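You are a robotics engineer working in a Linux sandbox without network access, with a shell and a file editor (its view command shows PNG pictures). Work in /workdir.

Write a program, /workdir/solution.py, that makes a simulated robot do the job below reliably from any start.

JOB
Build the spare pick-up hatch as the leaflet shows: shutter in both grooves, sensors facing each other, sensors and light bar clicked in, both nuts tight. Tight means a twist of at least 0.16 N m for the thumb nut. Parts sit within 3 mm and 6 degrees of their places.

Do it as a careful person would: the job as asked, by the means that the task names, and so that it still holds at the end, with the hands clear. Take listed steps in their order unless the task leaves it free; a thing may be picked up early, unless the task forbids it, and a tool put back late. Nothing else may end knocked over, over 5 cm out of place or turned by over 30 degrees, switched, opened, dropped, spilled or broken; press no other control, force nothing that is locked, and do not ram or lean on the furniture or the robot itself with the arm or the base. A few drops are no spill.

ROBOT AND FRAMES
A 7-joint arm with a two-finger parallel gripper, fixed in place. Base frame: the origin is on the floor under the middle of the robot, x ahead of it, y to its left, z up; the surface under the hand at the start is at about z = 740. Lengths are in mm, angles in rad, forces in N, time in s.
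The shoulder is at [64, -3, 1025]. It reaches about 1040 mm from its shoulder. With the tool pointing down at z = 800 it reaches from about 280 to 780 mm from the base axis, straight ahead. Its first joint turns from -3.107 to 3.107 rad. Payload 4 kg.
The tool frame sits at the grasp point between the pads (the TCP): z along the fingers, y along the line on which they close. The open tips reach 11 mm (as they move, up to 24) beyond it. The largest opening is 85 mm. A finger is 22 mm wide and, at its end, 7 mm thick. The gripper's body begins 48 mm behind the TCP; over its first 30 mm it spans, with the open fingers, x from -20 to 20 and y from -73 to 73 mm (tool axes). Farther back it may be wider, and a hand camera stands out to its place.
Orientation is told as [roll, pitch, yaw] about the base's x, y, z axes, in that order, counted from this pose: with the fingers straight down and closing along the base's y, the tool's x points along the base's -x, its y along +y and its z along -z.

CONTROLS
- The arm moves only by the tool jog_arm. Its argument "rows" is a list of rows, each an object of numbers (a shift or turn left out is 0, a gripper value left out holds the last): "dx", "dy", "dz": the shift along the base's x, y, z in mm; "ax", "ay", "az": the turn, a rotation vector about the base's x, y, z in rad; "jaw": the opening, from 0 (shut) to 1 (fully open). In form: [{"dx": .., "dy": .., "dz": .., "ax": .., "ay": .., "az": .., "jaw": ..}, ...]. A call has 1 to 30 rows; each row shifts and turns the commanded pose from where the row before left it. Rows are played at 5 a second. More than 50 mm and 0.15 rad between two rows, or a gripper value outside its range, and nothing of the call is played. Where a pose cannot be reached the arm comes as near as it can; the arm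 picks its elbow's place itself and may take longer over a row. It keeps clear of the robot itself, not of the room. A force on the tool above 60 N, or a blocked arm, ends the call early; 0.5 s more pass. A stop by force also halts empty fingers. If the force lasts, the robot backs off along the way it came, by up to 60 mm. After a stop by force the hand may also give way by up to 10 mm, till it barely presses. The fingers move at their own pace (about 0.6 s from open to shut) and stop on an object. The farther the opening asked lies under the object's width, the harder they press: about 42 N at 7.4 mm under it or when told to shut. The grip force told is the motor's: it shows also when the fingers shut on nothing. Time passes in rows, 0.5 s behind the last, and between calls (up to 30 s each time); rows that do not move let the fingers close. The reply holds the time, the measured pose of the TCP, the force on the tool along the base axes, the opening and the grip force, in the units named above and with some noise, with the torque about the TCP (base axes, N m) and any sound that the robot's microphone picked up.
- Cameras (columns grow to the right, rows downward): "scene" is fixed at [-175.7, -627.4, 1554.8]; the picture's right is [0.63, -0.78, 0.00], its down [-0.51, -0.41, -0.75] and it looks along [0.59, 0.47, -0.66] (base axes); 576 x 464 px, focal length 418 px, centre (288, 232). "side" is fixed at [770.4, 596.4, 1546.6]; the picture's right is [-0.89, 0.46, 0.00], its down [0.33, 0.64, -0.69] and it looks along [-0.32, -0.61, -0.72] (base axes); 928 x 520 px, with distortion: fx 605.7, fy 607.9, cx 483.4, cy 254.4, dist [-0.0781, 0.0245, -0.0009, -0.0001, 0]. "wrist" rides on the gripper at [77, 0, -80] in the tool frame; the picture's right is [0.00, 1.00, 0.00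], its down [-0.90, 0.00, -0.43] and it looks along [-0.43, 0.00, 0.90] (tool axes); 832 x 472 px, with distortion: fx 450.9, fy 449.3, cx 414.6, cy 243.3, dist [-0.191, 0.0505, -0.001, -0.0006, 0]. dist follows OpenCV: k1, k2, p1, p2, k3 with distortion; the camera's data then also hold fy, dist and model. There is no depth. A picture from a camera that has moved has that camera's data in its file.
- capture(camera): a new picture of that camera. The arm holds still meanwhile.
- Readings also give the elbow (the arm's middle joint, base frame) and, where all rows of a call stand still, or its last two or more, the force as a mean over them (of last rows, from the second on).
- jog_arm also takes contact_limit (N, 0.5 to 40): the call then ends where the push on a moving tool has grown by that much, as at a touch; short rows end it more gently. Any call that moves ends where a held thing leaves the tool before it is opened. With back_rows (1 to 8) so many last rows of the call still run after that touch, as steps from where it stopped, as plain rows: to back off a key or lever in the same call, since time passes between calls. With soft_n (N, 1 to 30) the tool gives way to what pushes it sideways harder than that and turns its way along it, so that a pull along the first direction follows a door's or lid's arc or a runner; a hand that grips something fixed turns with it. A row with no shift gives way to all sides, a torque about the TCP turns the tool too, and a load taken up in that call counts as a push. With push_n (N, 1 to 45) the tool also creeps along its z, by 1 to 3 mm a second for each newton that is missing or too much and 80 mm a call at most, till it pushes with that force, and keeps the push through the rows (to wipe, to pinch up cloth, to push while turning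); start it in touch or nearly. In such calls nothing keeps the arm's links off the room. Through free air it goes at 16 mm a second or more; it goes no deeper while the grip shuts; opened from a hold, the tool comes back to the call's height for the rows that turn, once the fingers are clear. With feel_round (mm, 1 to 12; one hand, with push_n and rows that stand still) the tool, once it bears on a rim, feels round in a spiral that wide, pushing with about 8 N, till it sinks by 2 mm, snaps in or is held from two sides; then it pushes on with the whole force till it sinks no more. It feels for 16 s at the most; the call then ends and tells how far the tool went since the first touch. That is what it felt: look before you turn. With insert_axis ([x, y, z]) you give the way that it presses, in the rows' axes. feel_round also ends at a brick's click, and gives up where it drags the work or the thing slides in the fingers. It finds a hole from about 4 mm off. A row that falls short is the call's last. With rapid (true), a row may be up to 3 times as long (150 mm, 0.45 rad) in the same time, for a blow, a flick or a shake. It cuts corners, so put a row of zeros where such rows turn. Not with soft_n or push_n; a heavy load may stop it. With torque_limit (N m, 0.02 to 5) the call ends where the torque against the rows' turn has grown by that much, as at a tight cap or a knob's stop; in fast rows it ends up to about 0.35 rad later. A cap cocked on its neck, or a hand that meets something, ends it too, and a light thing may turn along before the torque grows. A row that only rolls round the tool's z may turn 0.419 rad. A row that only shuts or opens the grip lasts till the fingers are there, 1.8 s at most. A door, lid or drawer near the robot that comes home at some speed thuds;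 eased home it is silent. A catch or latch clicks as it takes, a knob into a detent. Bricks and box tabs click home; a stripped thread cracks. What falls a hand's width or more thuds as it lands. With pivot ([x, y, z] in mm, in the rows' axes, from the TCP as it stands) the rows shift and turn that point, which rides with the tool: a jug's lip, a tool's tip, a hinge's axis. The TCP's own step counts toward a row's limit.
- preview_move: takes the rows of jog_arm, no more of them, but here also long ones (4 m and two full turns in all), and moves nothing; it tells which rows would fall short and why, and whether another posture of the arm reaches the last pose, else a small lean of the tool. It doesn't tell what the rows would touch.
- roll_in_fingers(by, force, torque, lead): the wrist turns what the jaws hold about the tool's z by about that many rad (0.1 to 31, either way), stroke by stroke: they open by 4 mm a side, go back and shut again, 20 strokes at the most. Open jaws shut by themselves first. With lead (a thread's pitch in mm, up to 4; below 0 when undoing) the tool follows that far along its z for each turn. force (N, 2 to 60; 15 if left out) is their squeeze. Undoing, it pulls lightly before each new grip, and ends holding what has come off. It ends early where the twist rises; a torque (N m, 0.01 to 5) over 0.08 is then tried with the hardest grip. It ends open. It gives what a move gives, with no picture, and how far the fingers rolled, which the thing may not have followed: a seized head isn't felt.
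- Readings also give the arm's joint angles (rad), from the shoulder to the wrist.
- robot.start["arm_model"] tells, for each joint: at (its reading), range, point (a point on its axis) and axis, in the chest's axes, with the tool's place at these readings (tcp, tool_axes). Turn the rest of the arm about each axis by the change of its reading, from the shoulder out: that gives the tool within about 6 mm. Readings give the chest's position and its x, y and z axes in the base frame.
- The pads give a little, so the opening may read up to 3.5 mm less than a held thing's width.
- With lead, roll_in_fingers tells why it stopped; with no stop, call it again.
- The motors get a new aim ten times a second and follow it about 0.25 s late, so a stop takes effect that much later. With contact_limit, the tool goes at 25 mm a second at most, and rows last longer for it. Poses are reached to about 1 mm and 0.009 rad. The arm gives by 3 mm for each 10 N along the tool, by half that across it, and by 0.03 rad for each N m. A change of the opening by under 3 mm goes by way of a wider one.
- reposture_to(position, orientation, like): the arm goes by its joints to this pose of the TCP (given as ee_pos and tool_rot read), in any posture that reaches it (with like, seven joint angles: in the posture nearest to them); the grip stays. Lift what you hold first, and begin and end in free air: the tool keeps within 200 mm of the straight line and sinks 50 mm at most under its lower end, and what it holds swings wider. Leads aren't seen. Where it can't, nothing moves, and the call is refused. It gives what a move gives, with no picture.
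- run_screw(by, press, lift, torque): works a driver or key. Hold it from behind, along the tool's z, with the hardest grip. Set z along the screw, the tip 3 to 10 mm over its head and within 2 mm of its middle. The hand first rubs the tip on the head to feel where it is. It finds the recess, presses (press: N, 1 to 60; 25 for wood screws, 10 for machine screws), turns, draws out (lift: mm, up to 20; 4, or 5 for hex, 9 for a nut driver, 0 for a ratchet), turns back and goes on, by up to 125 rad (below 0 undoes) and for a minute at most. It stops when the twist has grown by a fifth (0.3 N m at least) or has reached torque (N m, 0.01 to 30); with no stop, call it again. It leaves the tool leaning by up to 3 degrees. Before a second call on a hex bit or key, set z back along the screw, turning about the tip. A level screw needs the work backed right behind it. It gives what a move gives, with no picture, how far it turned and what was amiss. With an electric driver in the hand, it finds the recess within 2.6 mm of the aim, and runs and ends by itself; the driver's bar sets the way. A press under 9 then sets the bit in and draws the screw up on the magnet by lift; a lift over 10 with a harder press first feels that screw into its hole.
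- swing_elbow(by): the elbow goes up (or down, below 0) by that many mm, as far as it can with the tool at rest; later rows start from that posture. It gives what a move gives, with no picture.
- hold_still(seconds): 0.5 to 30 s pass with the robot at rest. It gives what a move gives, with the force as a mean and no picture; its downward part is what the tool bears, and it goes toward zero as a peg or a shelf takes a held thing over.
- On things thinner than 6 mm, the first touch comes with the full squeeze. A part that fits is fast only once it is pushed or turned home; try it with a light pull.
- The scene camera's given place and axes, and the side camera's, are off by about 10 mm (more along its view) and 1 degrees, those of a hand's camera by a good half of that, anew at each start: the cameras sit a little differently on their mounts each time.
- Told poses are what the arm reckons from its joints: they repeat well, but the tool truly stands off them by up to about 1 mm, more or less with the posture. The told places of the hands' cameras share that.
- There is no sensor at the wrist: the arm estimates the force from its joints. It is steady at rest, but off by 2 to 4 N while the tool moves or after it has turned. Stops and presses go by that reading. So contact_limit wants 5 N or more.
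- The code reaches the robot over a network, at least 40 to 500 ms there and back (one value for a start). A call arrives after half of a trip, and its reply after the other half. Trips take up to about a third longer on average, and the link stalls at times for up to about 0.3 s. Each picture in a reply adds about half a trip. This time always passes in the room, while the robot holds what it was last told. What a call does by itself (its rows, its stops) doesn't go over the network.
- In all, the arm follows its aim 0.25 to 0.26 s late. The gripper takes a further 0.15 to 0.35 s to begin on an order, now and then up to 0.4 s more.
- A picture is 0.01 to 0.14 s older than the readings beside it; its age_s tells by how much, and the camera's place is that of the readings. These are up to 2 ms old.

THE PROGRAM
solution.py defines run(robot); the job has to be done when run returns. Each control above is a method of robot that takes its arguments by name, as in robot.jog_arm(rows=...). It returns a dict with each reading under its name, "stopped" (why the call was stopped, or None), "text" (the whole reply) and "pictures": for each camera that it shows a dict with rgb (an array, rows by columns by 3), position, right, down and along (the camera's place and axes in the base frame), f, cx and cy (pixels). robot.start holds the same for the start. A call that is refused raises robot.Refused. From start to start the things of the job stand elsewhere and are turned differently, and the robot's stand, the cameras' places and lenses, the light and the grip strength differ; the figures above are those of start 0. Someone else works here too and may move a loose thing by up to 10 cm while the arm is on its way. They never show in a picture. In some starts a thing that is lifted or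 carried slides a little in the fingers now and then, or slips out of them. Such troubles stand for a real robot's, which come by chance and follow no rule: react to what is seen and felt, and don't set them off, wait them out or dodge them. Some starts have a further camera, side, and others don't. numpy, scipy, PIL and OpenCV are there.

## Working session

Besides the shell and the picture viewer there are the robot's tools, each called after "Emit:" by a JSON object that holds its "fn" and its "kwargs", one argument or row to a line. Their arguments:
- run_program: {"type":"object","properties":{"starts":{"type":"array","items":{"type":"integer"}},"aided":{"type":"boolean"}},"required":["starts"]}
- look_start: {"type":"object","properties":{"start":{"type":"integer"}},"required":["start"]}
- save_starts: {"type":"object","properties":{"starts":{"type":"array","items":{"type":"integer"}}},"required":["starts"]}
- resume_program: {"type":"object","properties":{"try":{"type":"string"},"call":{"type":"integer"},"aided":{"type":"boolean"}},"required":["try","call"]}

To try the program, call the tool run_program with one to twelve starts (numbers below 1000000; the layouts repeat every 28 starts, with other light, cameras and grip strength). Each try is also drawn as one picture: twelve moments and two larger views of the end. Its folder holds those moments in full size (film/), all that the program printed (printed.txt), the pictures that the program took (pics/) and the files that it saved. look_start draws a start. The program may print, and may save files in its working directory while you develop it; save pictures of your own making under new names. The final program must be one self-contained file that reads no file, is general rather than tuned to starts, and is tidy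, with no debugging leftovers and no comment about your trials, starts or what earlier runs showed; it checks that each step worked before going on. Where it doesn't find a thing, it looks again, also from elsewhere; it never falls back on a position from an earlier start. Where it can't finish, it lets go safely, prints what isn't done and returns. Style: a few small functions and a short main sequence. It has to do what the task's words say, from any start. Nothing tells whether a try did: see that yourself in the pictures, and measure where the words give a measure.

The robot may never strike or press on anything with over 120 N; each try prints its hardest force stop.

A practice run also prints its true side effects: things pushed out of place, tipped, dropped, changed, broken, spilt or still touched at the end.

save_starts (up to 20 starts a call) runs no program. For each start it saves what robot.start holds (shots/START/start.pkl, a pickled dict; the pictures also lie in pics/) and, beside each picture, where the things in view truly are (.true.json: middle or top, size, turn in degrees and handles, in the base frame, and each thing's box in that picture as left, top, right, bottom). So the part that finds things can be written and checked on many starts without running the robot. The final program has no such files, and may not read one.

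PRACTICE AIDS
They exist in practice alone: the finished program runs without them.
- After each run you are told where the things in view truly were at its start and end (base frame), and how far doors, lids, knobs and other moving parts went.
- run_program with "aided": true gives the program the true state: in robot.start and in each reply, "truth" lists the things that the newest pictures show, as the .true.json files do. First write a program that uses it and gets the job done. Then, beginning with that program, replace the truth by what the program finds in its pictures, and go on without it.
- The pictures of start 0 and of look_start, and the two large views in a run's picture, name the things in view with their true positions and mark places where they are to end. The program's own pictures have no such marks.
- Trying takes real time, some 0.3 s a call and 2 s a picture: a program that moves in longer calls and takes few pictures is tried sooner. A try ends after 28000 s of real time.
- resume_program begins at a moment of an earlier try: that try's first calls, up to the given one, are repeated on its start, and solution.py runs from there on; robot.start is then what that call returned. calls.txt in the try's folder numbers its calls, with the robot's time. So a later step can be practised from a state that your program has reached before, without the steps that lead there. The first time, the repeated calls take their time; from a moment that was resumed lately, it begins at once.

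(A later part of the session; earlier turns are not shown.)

Emit:
{"fn": "run_program", "kwargs": {
  "starts": [300,301,302,303,304,305,306,307,308,309,310,311]
}}

```text
start 300: the program ran to its end; ended at 968 s after 317 calls; force stops 0; side effects: none; picture: runs/033_start300/film.png
truly, at the start (base frame, mm): hatch sill middle [483.0, -97.0, 839.0], turned -91.0 degrees; door guide middle [547.0, 279.0, 832.0], turned 165.0 degrees; cup rail middle [543.0, -418.0, 747.0], turned -157.0 degrees; door guide middle [510.0, 198.0, 832.0], turned 145.0 degrees; cup rail middle [494.0, -596.0, 747.0], turned 142.0 degrees; bay grid middle [390.0, -473.0, 746.0], turned -69.0 degrees; shutter pane middle [587.0, 212.0, 828.0], turned -115.0 degrees; head bar middle [417.0, -324.0, 751.0], turned -5.0 degrees; beam sender middle [322.0, -79.0, 756.0], turned -27.0 degrees; beam receiver middle [361.0, 43.0, 756.0], turned -75.0 degrees; thumb nut middle [356.0, 296.0, 746.0], turned 166.0 degrees; thumb nut middle [360.0, -14.0, 746.0], turned 147.0 degrees; light bar middle [610.0, -499.0, 748.0], turned 89.0 degrees
truly, at the end (base frame, mm): hatch sill middle [483.0, -97.0, 839.0], turned -91.0 degrees; door guide middle [544.0, -239.0, 833.0], turned 89.0 degrees; cup rail middle [463.0, -189.0, 760.0], turned -91.0 degrees; door guide middle [551.0, 40.0, 833.0], turned -91.0 degrees; cup rail middle [467.0, -6.0, 760.0], turned 89.0 degrees; bay grid middle [466.0, -97.0, 759.0], turned -91.0 degrees; shutter pane middle [547.0, -100.0, 829.0], turned 88.0 degrees; head bar middle [548.0, -100.0, 924.0], turned -91.0 degrees; beam sender middle [468.0, 32.0, 769.0], turned -92.0 degrees; beam receiver middle [462.0, -225.0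, 769.0], turned -91.0 degrees; thumb nut middle [544.0, -242.0, 937.0], turned -174.0 degrees; thumb nut middle [551.0, 44.0, 937.0], turned -107.0 degrees; light bar middle [548.0, -100.0, 940.0], turned 89.0 degrees; hatch leaflet middle [786.0, -369.0, 873.0], turned -94.0 degrees
receiver: the fingers missed it
head bar: it does not sit in its place
The hatch is built.

start 301: the program ran to its end; ended at 1039 s after 307 calls; force stops 0; side effects: none; picture: runs/033_start301/film.png
truly, at the start (base frame, mm): hatch sill middle [379.0, -47.0, 839.0], turned -107.0 degrees; door guide middle [496.0, 337.0, 832.0], turned -163.0 degrees; cup rail middle [427.0, -363.0, 747.0], turned 131.0 degrees; door guide middle [507.0, 248.0, 832.0], turned 177.0 degrees; cup rail middle [560.0, -372.0, 747.0], turned 97.0 degrees; bay grid middle [307.0, -367.0, 746.0], turned 73.0 degrees; shutter pane middle [565.0, 300.0, 828.0], turned -83.0 degrees; head bar middle [437.0, -266.0, 751.0], turned -3.0 degrees; beam sender middle [334.0, 296.0, 756.0], turned 142.0 degrees; beam receiver middle [354.0, 175.0, 756.0], turned -52.0 degrees; thumb nut middle [616.0, -3.0, 746.0], turned -77.0 degrees; thumb nut middle [544.0, 6.0, 746.0], turned 97.0 degrees; light bar middle [460.0, -498.0, 748.0], turned 47.0 degrees
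truly, at the end (base frame, mm): hatch sill middle [379.0, -47.0, 839.0], turned -107.0 degrees; door guide middle [400.0, -200.0, 833.0], turned 72.0 degrees; cup rail middle [335.0, -130.0, 760.0], turned -107.0 degrees; door guide middle [482.0, 67.0, 833.0], turned -107.0 degrees; cup rail middle [389.0, 46.0, 760.0], turned 73.0 degrees; bay grid middle [362.0, -42.0, 759.0], turned -107.0 degrees; shutter pane middle [442.0, -67.0, 829.0], turned -107.0 degrees; head bar middle [441.0, -67.0, 924.0], turned 73.0 degrees; beam sender middle [400.0, 81.0, 769.0], turned -107.0 degrees; beam receiver middle [324.0, -165.0, 769.0], turned -108.0 degrees; thumb nut middle [483.0, 70.0, 937.0], turned 68.0 degrees; thumb nut middle [399.0, -203.0, 937.0], turned -159.0 degrees; light bar middle [441.0, -67.0, 940.0], turned -107.0 degrees
cup rail: it is not where it was seen
The hatch is built.

start 302: the program ran to its end; ended at 1245 s after 418 calls; force stops 0; side effects: none; picture: runs/033_start302/film.png
truly, at the start (base frame, mm): hatch sill middle [482.0, 251.0, 839.0], turned -111.0 degrees; door guide middle [269.0, 648.0, 832.0], turned -145.0 degrees; cup rail middle [728.0, -137.0, 747.0], turned -4.0 degrees; door guide middle [307.0, 567.0, 832.0], turned -165.0 degrees; cup rail middle [669.0, 401.0, 747.0], turned 47.0 degrees; bay grid middle [629.0, -20.0, 746.0], turned 49.0 degrees; shutter pane middle [346.0, 635.0, 828.0], turned -65.0 degrees; head bar middle [680.0, 131.0, 751.0], turned 45.0 degrees; beam sender middle [567.0, 557.0, 756.0], turned -153.0 degrees; beam receiver middle [432.0, 490.0, 756.0], turned -100.0 degrees; thumb nut middle [311.0, 360.0, 746.0], turned 176.0 degrees; thumb nut middle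 [156.0, 446.0, 746.0], turned -126.0 degrees; light bar middle [821.0, 27.0, 748.0], turned -25.0 degrees; parts board middle [316.0, 621.0, 761.0], turned -65.0 degrees
truly, at the end (base frame, mm): hatch sill middle [481.0, 251.0, 839.0], turned -111.0 degrees; door guide middle [491.0, 98.0, 833.0], turned 70.0 degrees; cup rail middle [498.0, 344.0, 760.0], turned 69.0 degrees; door guide middle [593.0, 358.0, 833.0], turned -111.0 degrees; cup rail middle [431.0, 173.0, 760.0], turned 69.0 degrees; bay grid middle [465.0, 258.0, 759.0], turned 69.0 degrees; shutter pane middle [542.0, 228.0, 829.0], turned -111.0 degrees; head bar middle [542.0, 228.0, 924.0], turned 69.0 degrees; beam sender middle [511.0, 377.0, 769.0], turned -111.0 degrees; beam receiver middle [418.0, 138.0, 769.0], turned -111.0 degrees; thumb nut middle [594.0, 361.0, 937.0], turned -109.0 degrees; thumb nut middle [490.0, 94.0, 937.0], turned -56.0 degrees; light bar middle [542.0, 228.0, 940.0], turned 69.0 degrees
bay grid: the fingers missed it
door guide: stopped in row 8: the held thing left the tool; the commanded pose is now the measured one
head bar: the arm did not get where it was sent
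The hatch is built.

start 303: the program ran to its end; ended at 1393 s after 470 calls; force stops 0; side effects: none; picture: runs/033_start303/film.png
truly, at the start (base frame, mm): hatch sill middle [367.0, 310.0, 839.0], turned 131.0 degrees; door guide middle [154.0, 615.0, 832.0], turned -104.0 degrees; cup rail middle [689.0, 150.0, 747.0], turned -39.0 degrees; door guide middle [235.0, 579.0, 832.0], turned -124.0 degrees; cup rail middle [621.0, 218.0, 747.0], turned -103.0 degrees; bay grid middle [756.0, 71.0, 746.0], turned -19.0 degrees; shutter pane middle [221.0, 655.0, 828.0], turned -24.0 degrees; head bar middle [506.0, 411.0, 751.0], turned 130.0 degrees; beam sender middle [439.0, 579.0, 756.0], turned -35.0 degrees; beam receiver middle [94.0, 434.0, 756.0], turned -85.0 degrees; thumb nut middle [299.0, 162.0, 746.0], turned 31.0 degrees; thumb nut middle [190.0, 297.0, 746.0], turned -171.0 degrees; light bar middle [616.0, -85.0, 748.0], turned 120.0 degrees
truly, at the end (base frame, mm): hatch sill middle [367.0, 310.0, 839.0], turned 131.0 degrees; door guide middle [409.0, 161.0, 833.0], turned 131.0 degrees; cup rail middle [320.0, 392.0, 760.0], turned 131.0 degrees; door guide middle [226.0, 375.0, 833.0], turned -49.0 degrees; cup rail middle [440.0, 253.0, 760.0], turned -49.0 degrees; bay grid middle [380.0, 323.0, 759.0], turned 131.0 degrees; shutter pane middle [318.0, 269.0, 829.0], turned -49.0 degrees; head bar middle [317.0, 267.0, 924.0], turned 131.0 degrees; beam sender middle [464.0, 224.0, 769.0], turned 131.0 degrees; beam receiver middle [297.0, 419.0, 769.0], turned 130.0 degrees; thumb nut middle [410.0, 159.0, 937.0], turned 153.0 degrees; thumb nut middle [224.0, 376.0, 937.0], turned -72.0 degrees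; light bar middle [317.0, 267.0, 940.0], turned -49.0 degrees
cup rail: stopped in row 11: the held thing left the tool; the commanded pose is now the measured one
The hatch is built.

start 304: the program ran to its end; ended at 1142 s after 421 calls; force stops 0; side effects: none; picture: runs/033_start304/film.png
truly, at the start (base frame, mm): hatch sill middle [596.0, 275.0, 839.0], turned 46.0 degrees; door guide middle [378.0, 554.0, 832.0], turned -140.0 degrees; cup rail middle [670.0, 148.0, 747.0], turned -67.0 degrees; door guide middle [422.0, 477.0, 832.0], turned -160.0 degrees; cup rail middle [879.0, 67.0, 747.0], turned -146.0 degrees; bay grid middle [737.0, -71.0, 746.0], turned 133.0 degrees; shutter pane middle [455.0, 548.0, 828.0], turned -60.0 degrees; head bar middle [906.0, 196.0, 751.0], turned 130.0 degrees; beam sender middle [293.0, 394.0, 756.0], turned -66.0 degrees; beam receiver middle [324.0, 329.0, 756.0], turned 100.0 degrees; thumb nut middle [353.0, 384.0, 746.0], turned -90.0 degrees; thumb nut middle [212.0, 550.0, 746.0], turned 89.0 degrees; light bar middle [766.0, 52.0, 748.0], turned -37.0 degrees
truly, at the end (base frame, mm): hatch sill middle [573.0, 266.0, 839.0], turned 60.0 degrees; door guide middle [587.0, 419.0, 833.0], turned -120.0 degrees; cup rail middle [634.0, 337.0, 760.0], turned -120.0 degrees; door guide middle [446.0, 177.0, 833.0], turned 60.0 degrees; cup rail middle [542.0, 177.0, 760.0], turned 60.0 degrees; bay grid middle [588.0, 258.0, 759.0], turned -120.0 degrees; shutter pane middle [517.0, 299.0, 829.0], turned -120.0 degrees; head bar middle [516.0, 299.0, 924.0], turned -121.0 degrees; beam sender middle [523.0, 146.0, 769.0], turned 60.0 degrees; beam receiver middle [653.0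, 368.0, 769.0], turned 60.0 degrees; thumb nut middle [589.0, 422.0, 937.0], turned 38.0 degrees; thumb nut middle [444.0, 175.0, 937.0], turned 163.0 degrees; light bar middle [516.0, 299.0, 940.0], turned 60.0 degrees; parts board middle [426.0, 531.0, 761.0], turned -60.0 degrees
The hatch is built.

start 305: the program ran to its end; ended at 1284 s after 431 calls; force stops 0; side effects: none; picture: runs/033_start305/film.png
truly, at the start (base frame, mm): hatch sill middle [464.0, 263.0, 839.0], turned 124.0 degrees; door guide middle [234.0, 593.0, 832.0], turned -127.0 degrees; cup rail middle [806.0, 81.0, 747.0], turned -48.0 degrees; door guide middle [294.0, 528.0, 832.0], turned -147.0 degrees; cup rail middle [767.0, -56.0, 747.0], turned -70.0 degrees; bay grid middle [891.0, 26.0, 746.0], turned 137.0 degrees; shutter pane middle [312.0, 604.0, 828.0], turned -47.0 degrees; head bar middle [853.0, 184.0, 751.0], turned -44.0 degrees; beam sender middle [237.0, 494.0, 756.0], turned -43.0 degrees; beam receiver middle [643.0, 415.0, 756.0], turned 165.0 degrees; thumb nut middle [449.0, 603.0, 746.0], turned 149.0 degrees; thumb nut middle [291.0, 226.0, 746.0], turned -96.0 degrees; light bar middle [693.0, 135.0, 748.0], turned 71.0 degrees; parts board middle [287.0, 581.0, 761.0], turned -47.0 degrees
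truly, at the end (base frame, mm): hatch sill middle [463.0, 263.0, 839.0], turned 123.0 degrees; door guide middle [332.0, 343.0, 833.0], turned -56.0 degrees; cup rail middle [529.0, 196.0, 760.0], turned -56.0 degrees; door guide middle [486.0, 110.0, 833.0], turned 122.0 degrees; cup rail middle [427.0, 350.0, 760.0], turned -57.0 degrees; bay grid middle [478.0, 273.0, 759.0], turned 123.0 degrees; shutter pane middle [410.0, 228.0, 829.0], turned 124.0 degrees; head bar middle [409.0, 227.0, 924.0], turned -57.0 degrees; beam sender middle [549.0, 166.0, 769.0], turned 124.0 degrees; beam receiver middle [408.0, 380.0, 769.0], turned 123.0 degrees; thumb nut middle [330.0, 346.0, 937.0], turned -121.0 degrees; thumb nut middle [488.0, 108.0, 937.0], turned -7.0 degrees; light bar middle [409.0, 227.0, 940.0], turned -57.0 degrees
cup rail: stopped in row 1: the held thing left the tool; the commanded pose is now the measured one
sender: stopped in row 10: the held thing left the tool; the commanded pose is now the measured one
door guide: it has slipped out of the fingers
door guide: it does not go into its place
The hatch is built.

start 306: the program ran to its end; ended at 1611 s after 540 calls; force stops 0; side effects: none; picture: runs/033_start306/film.png
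truly, at the start (base frame, mm): hatch sill middle [370.0, 207.0, 839.0], turned 137.0 degrees; door guide middle [143.0, 553.0, 832.0], turned -131.0 degrees; cup rail middle [526.0, 254.0, 747.0], turned -101.0 degrees; door guide middle [199.0, 485.0, 832.0], turned -151.0 degrees; cup rail middle [848.0, 75.0, 747.0], turned 37.0 degrees; bay grid middle [669.0, 85.0, 746.0], turned 30.0 degrees; shutter pane middle [221.0, 559.0, 828.0], turned -51.0 degrees; head bar middle [603.0, 130.0, 751.0], turned 43.0 degrees; beam sender middle [399.0, 504.0, 756.0], turned 119.0 degrees; beam receiver middle [16.0, 484.0, 756.0], turned -43.0 degrees; thumb nut middle [85.0, 422.0, 746.0], turned -70.0 degrees; thumb nut middle [536.0, 369.0, 746.0], turned 57.0 degrees; light bar middle [719.0, -85.0, 748.0], turned 18.0 degrees; parts board middle [195.0, 539.0, 761.0], turned -51.0 degrees
truly, at the end (base frame, mm): hatch sill middle [370.0, 207.0, 839.0], turned 137.0 degrees; door guide middle [429.0, 63.0, 833.0], turned 137.0 degrees; cup rail middle [316.0, 283.0, 760.0], turned -43.0 degrees; door guide middle [224.0, 255.0, 833.0], turned -43.0 degrees; cup rail middle [450.0, 157.0, 760.0], turned -44.0 degrees; bay grid middle [383.0, 219.0, 759.0], turned -43.0 degrees; shutter pane middle [327.0, 159.0, 829.0], turned 137.0 degrees; head bar middle [327.0, 159.0, 924.0], turned -43.0 degrees; beam sender middle [477.0, 132.0, 769.0], turned 137.0 degrees; beam receiver middle [289.0, 307.0, 769.0], turned 137.0 degrees; thumb nut middle [222.0, 257.0, 937.0], turned 22.0 degrees; thumb nut middle [431.0, 62.0, 937.0], turned 139.0 degrees; light bar middle [327.0, 159.0, 940.0], turned -43.0 degrees
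sender: it has slipped out of the fingers
sender: it is not where it was seen
sender: it is not where it was seen
sender: it is not where it was seen
The hatch is built.

start 307: the program ran to its end; ended at 1337 s after 421 calls; force stops 0; side effects: none; picture: runs/033_start307/film.png
truly, at the start (base frame, mm): hatch sill middle [473.0, 237.0, 839.0], turned -42.0 degrees; door guide middle [191.0, 546.0, 832.0], turned -144.0 degrees; cup rail middle [574.0, 408.0, 747.0], turned -49.0 degrees; door guide middle [229.0, 466.0, 832.0], turned -164.0 degrees; cup rail middle [843.0, 87.0, 747.0], turned -135.0 degrees; bay grid middle [681.0, -68.0, 746.0], turned -33.0 degrees; shutter pane middle [268.0, 534.0, 828.0], turned -64.0 degrees; head bar middle [591.0, 71.0, 751.0], turned 46.0 degrees; beam sender middle [72.0, 404.0, 756.0], turned 60.0 degrees; beam receiver middle [241.0, 257.0, 756.0], turned -62.0 degrees; thumb nut middle [185.0, 330.0, 746.0], turned -107.0 degrees; thumb nut middle [396.0, 589.0, 746.0], turned 114.0 degrees; light bar middle [577.0, -20.0, 748.0], turned -135.0 degrees
truly, at the end (base frame, mm): hatch sill middle [473.0, 237.0, 839.0], turned -42.0 degrees; door guide middle [621.0, 190.0, 833.0], turned 138.0 degrees; cup rail middle [393.0, 286.0, 760.0], turned -42.0 degrees; door guide middle [413.0, 380.0, 833.0], turned -43.0 degrees; cup rail middle [529.0, 161.0, 760.0], turned -42.0 degrees; bay grid middle [461.0, 224.0, 759.0], turned -42.0 degrees; shutter pane middle [516.0, 285.0, 829.0], turned 138.0 degrees; head bar middle [518.0, 285.0, 924.0], turned -42.0 degrees; beam sender middle [366.0, 311.0, 769.0], turned -42.0 degrees; beam receiver middle [556.0, 137.0, 769.0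], turned -42.0 degrees; thumb nut middle [411.0, 382.0, 937.0], turned -1.0 degrees; thumb nut middle [623.0, 189.0, 937.0], turned -128.0 degrees; light bar middle [518.0, 285.0, 940.0], turned 138.0 degrees; hatch leaflet middle [869.0, 306.0, 873.0], turned -44.0 degrees
bay grid: stopped in row 25: the held thing left the tool; the commanded pose is now the measured one
bay grid: it does not go into its place
thumb nut: the fingers missed it
The hatch is built.

start 308: the program ran to its end; ended at 1713 s after 620 calls; force stops 0; side effects: none; picture: runs/033_start308/film.png
truly, at the start (base frame, mm): hatch sill middle [601.0, -87.0, 839.0], turned 7.0 degrees; door guide middle [529.0, 255.0, 832.0], turned -180.0 degrees; cup rail middle [620.0, -514.0, 747.0], turned -156.0 degrees; door guide middle [514.0, 167.0, 832.0], turned 160.0 degrees; cup rail middle [499.0, -506.0, 747.0], turned -165.0 degrees; bay grid middle [386.0, -466.0, 746.0], turned 36.0 degrees; shutter pane middle [584.0, 200.0, 828.0], turned -100.0 degrees; head bar middle [505.0, -323.0, 751.0], turned -1.0 degrees; beam sender middle [277.0, 78.0, 756.0], turned -63.0 degrees; beam receiver middle [316.0, 207.0, 756.0], turned -104.0 degrees; thumb nut middle [335.0, -91.0, 746.0], turned 136.0 degrees; thumb nut middle [407.0, 180.0, 746.0], turned 57.0 degrees; light bar middle [423.0, -251.0, 748.0], turned -161.0 degrees
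truly, at the end (base frame, mm): hatch sill middle [601.0, -87.0, 839.0], turned 7.0 degrees; door guide middle [454.0, -39.0, 833.0], turned 7.0 degrees; cup rail middle [512.0, -115.0, 760.0], turned -173.0 degrees; door guide middle [733.0, -6.0, 833.0], turned -173.0 degrees; cup rail middle [695.0, -94.0, 760.0], turned 7.0 degrees; bay grid middle [603.0, -105.0, 759.0], turned -173.0 degrees; shutter pane middle [595.0, -21.0, 829.0], turned -173.0 degrees; head bar middle [593.0, -22.0, 924.0], turned 7.0 degrees; beam sender middle [476.0, -120.0, 769.0], turned 7.0 degrees; beam receiver middle [731.0, -90.0, 769.0], turned 6.0 degrees; thumb nut middle [736.0, -6.0, 937.0], turned -177.0 degrees; thumb nut middle [452.0, -39.0, 937.0], turned 177.0 degrees; light bar middle [593.0, -22.0, 940.0], turned -173.0 degrees; parts board middle [551.0, 205.0, 761.0], turned -100.0 degrees
cup rail: it does not sit in its place
cup rail: it does not sit in its place
cup rail: it does not sit in its place
cup rail: it does not sit in its place
cup rail: it does not sit in its place
door guide: it does not sit in its place
head bar: it does not sit in its place
The hatch is built.

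start 309: the program ran to its end; ended at 1060 s after 321 calls; force stops 0; side effects: none; picture: runs/033_start309/film.png
truly, at the start (base frame, mm): hatch sill middle [366.0, 363.0, 839.0], turned -49.0 degrees; door guide middle [94.0, 633.0, 832.0], turned -142.0 degrees; cup rail middle [545.0, -36.0, 747.0], turned -106.0 degrees; door guide middle [135.0, 554.0, 832.0], turned -162.0 degrees; cup rail middle [693.0, -26.0, 747.0], turned -155.0 degrees; bay grid middle [726.0, 103.0, 746.0], turned -116.0 degrees; shutter pane middle [171.0, 623.0, 828.0], turned -62.0 degrees; head bar middle [512.0, 187.0, 751.0], turned 42.0 degrees; beam sender middle [501.0, 596.0, 756.0], turned 121.0 degrees; beam receiver middle [-11.0, 471.0, 756.0], turned -163.0 degrees; thumb nut middle [139.0, 408.0, 746.0], turned 19.0 degrees; thumb nut middle [230.0, 263.0, 746.0], turned -180.0 degrees; light bar middle [551.0, 103.0, 748.0], turned 46.0 degrees; parts board middle [142.0, 608.0, 761.0], turned -62.0 degrees
truly, at the end (base frame, mm): hatch sill middle [366.0, 363.0, 839.0], turned -49.0 degrees; door guide middle [507.0, 302.0, 833.0], turned 131.0 degrees; cup rail middle [292.0, 421.0, 760.0], turned 131.0 degrees; door guide middle [322.0, 511.0, 833.0], turned -49.0 degrees; cup rail middle [413.0, 283.0, 760.0], turned -48.0 degrees; bay grid middle [352.0, 351.0, 759.0], turned -48.0 degrees; shutter pane middle [414.0, 407.0, 829.0], turned -49.0 degrees; head bar middle [415.0, 405.0, 924.0], turned 131.0 degrees; beam sender middle [268.0, 447.0, 769.0], turned -48.0 degrees; beam receiver middle [438.0, 255.0, 769.0], turned -49.0 degrees; thumb nut middle [510.0, 299.0, 937.0], turned 57.0 degrees; thumb nut middle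 [320.0, 513.0, 937.0], turned -100.0 degrees; light bar middle [415.0, 405.0, 940.0], turned 131.0 degrees; hatch leaflet middle [751.0, 421.0, 873.0], turned -51.0 degrees
bay grid: the fingers missed it
The hatch is built.

start 310: the program ran to its end; ended at 928 s after 299 calls; force stops 0; side effects: none; picture: runs/033_start310/film.png
truly, at the start (base frame, mm): hatch sill middle [405.0, 305.0, 839.0], turned -45.0 degrees; door guide middle [72.0, 552.0, 832.0], turned -121.0 degrees; cup rail middle [492.0, 114.0, 747.0], turned 122.0 degrees; door guide middle [139.0, 494.0, 832.0], turned -141.0 degrees; cup rail middle [755.0, 145.0, 747.0], turned -174.0 degrees; bay grid middle [647.0, -19.0, 746.0], turned -162.0 degrees; shutter pane middle [147.0, 571.0, 828.0], turned -41.0 degrees; head bar middle [497.0, 401.0, 751.0], turned 133.0 degrees; beam sender middle [179.0, 275.0, 756.0], turned 63.0 degrees; beam receiver middle [248.0, 432.0, 756.0], turned 75.0 degrees; thumb nut middle [215.0, 308.0, 746.0], turned -100.0 degrees; thumb nut middle [66.0, 457.0, 746.0], turned 22.0 degrees; light bar middle [625.0, 234.0, 748.0], turned -142.0 degrees; parts board middle [126.0, 546.0, 761.0], turned -41.0 degrees
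truly, at the end (base frame, mm): hatch sill middle [405.0, 305.0, 839.0], turned -45.0 degrees; door guide middle [352.0, 450.0, 833.0], turned -45.0 degrees; cup rail middle [327.0, 357.0, 760.0], turned 135.0 degrees; door guide middle [550.0, 251.0, 833.0], turned 135.0 degrees; cup rail middle [458.0, 226.0, 760.0], turned 135.0 degrees; bay grid middle [393.0, 292.0, 759.0], turned 135.0 degrees; shutter pane middle [451.0, 349.0, 829.0], turned 135.0 degrees; head bar middle [451.0, 351.0, 924.0], turned 135.0 degrees; beam sender middle [302.0, 383.0, 769.0], turned -45.0 degrees; beam receiver middle [483.0, 201.0, 769.0], turned -45.0 degrees; thumb nut middle [552.0, 249.0, 937.0], turned 11.0 degrees; thumb nut middle [350.0, 452.0, 937.0], turned 81.0 degrees; light bar middle [451.0, 351.0, 940.0], turned 135.0 degrees; hatch leaflet middle [742.0, 424.0, 873.0], turned -41.0 degrees
The hatch is built.

start 311: the program ran to its end; ended at 954 s after 332 calls; force stops 0; side effects: none; picture: runs/033_start311/film.png
truly, at the start (base frame, mm): hatch sill middle [377.0, 300.0, 839.0], turned -11.0 degrees; door guide middle [226.0, 677.0, 832.0], turned -113.0 degrees; cup rail middle [772.0, 133.0, 747.0], turned 61.0 degrees; door guide middle [300.0, 628.0, 832.0], turned -133.0 degrees; cup rail middle [756.0, 37.0, 747.0], turned 61.0 degrees; bay grid middle [645.0, -28.0, 746.0], turned -88.0 degrees; shutter pane middle [298.0, 706.0, 828.0], turned -33.0 degrees; head bar middle [550.0, 162.0, 751.0], turned 46.0 degrees; beam sender middle [166.0, 403.0, 756.0], turned 105.0 degrees; beam receiver middle [-11.0, 507.0, 756.0], turned -17.0 degrees; thumb nut middle [54.0, 408.0, 746.0], turned -121.0 degrees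; thumb nut middle [125.0, 558.0, 746.0], turned 126.0 degrees; light bar middle [604.0, 112.0, 748.0], turned 25.0 degrees; parts board middle [280.0, 678.0, 761.0], turned -33.0 degrees
truly, at the end (base frame, mm): hatch sill middle [377.0, 300.0, 839.0], turned -10.0 degrees; door guide middle [527.0, 339.0, 833.0], turned 169.0 degrees; cup rail middle [283.0, 300.0, 760.0], turned 170.0 degrees; door guide middle [250.0, 390.0, 833.0], turned -9.0 degrees; cup rail middle [464.0, 266.0, 760.0], turned -10.0 degrees; bay grid middle [374.0, 282.0, 759.0], turned -11.0 degrees; shutter pane middle [388.0, 365.0, 829.0], turned 169.0 degrees; head bar middle [388.0, 364.0, 924.0], turned -11.0 degrees; beam sender middle [247.0, 306.0, 769.0], turned -10.0 degrees; beam receiver middle [500.0, 259.0, 769.0], turned -10.0 degrees; thumb nut middle [248.0, 390.0, 937.0], turned 11.0 degrees; thumb nut middle [529.0, 338.0, 937.0], turned -171.0 degrees; light bar middle [388.0, 364.0, 940.0], turned -11.0 degrees
The hatch is built.
```

```bash
cd /workdir && md5sum solution.py sol.py && wc -l solution.py && ls runs | tail -14 && ls runs/033_start308 && cat runs/033_start308/printed.txt | head -100
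```

```text
0cd10e0f88fa6acfac06f6e618a203f5  solution.py
0cd10e0f88fa6acfac06f6e618a203f5  sol.py
1667 solution.py
032_start75
032_start89
033_start300
033_start301
033_start302
033_start303
033_start304
033_start305
033_start306
033_start307
033_start308
033_start309
033_start310
033_start311
calls.txt
film
film.png
pics
printed.txt
solution.py
cup rail: it does not sit in its place
cup rail: it does not sit in its place
cup rail: it does not sit in its place
cup rail: it does not sit in its place
cup rail: it does not sit in its place
door guide: it does not sit in its place
head bar: it does not sit in its place
The hatch is built.
```

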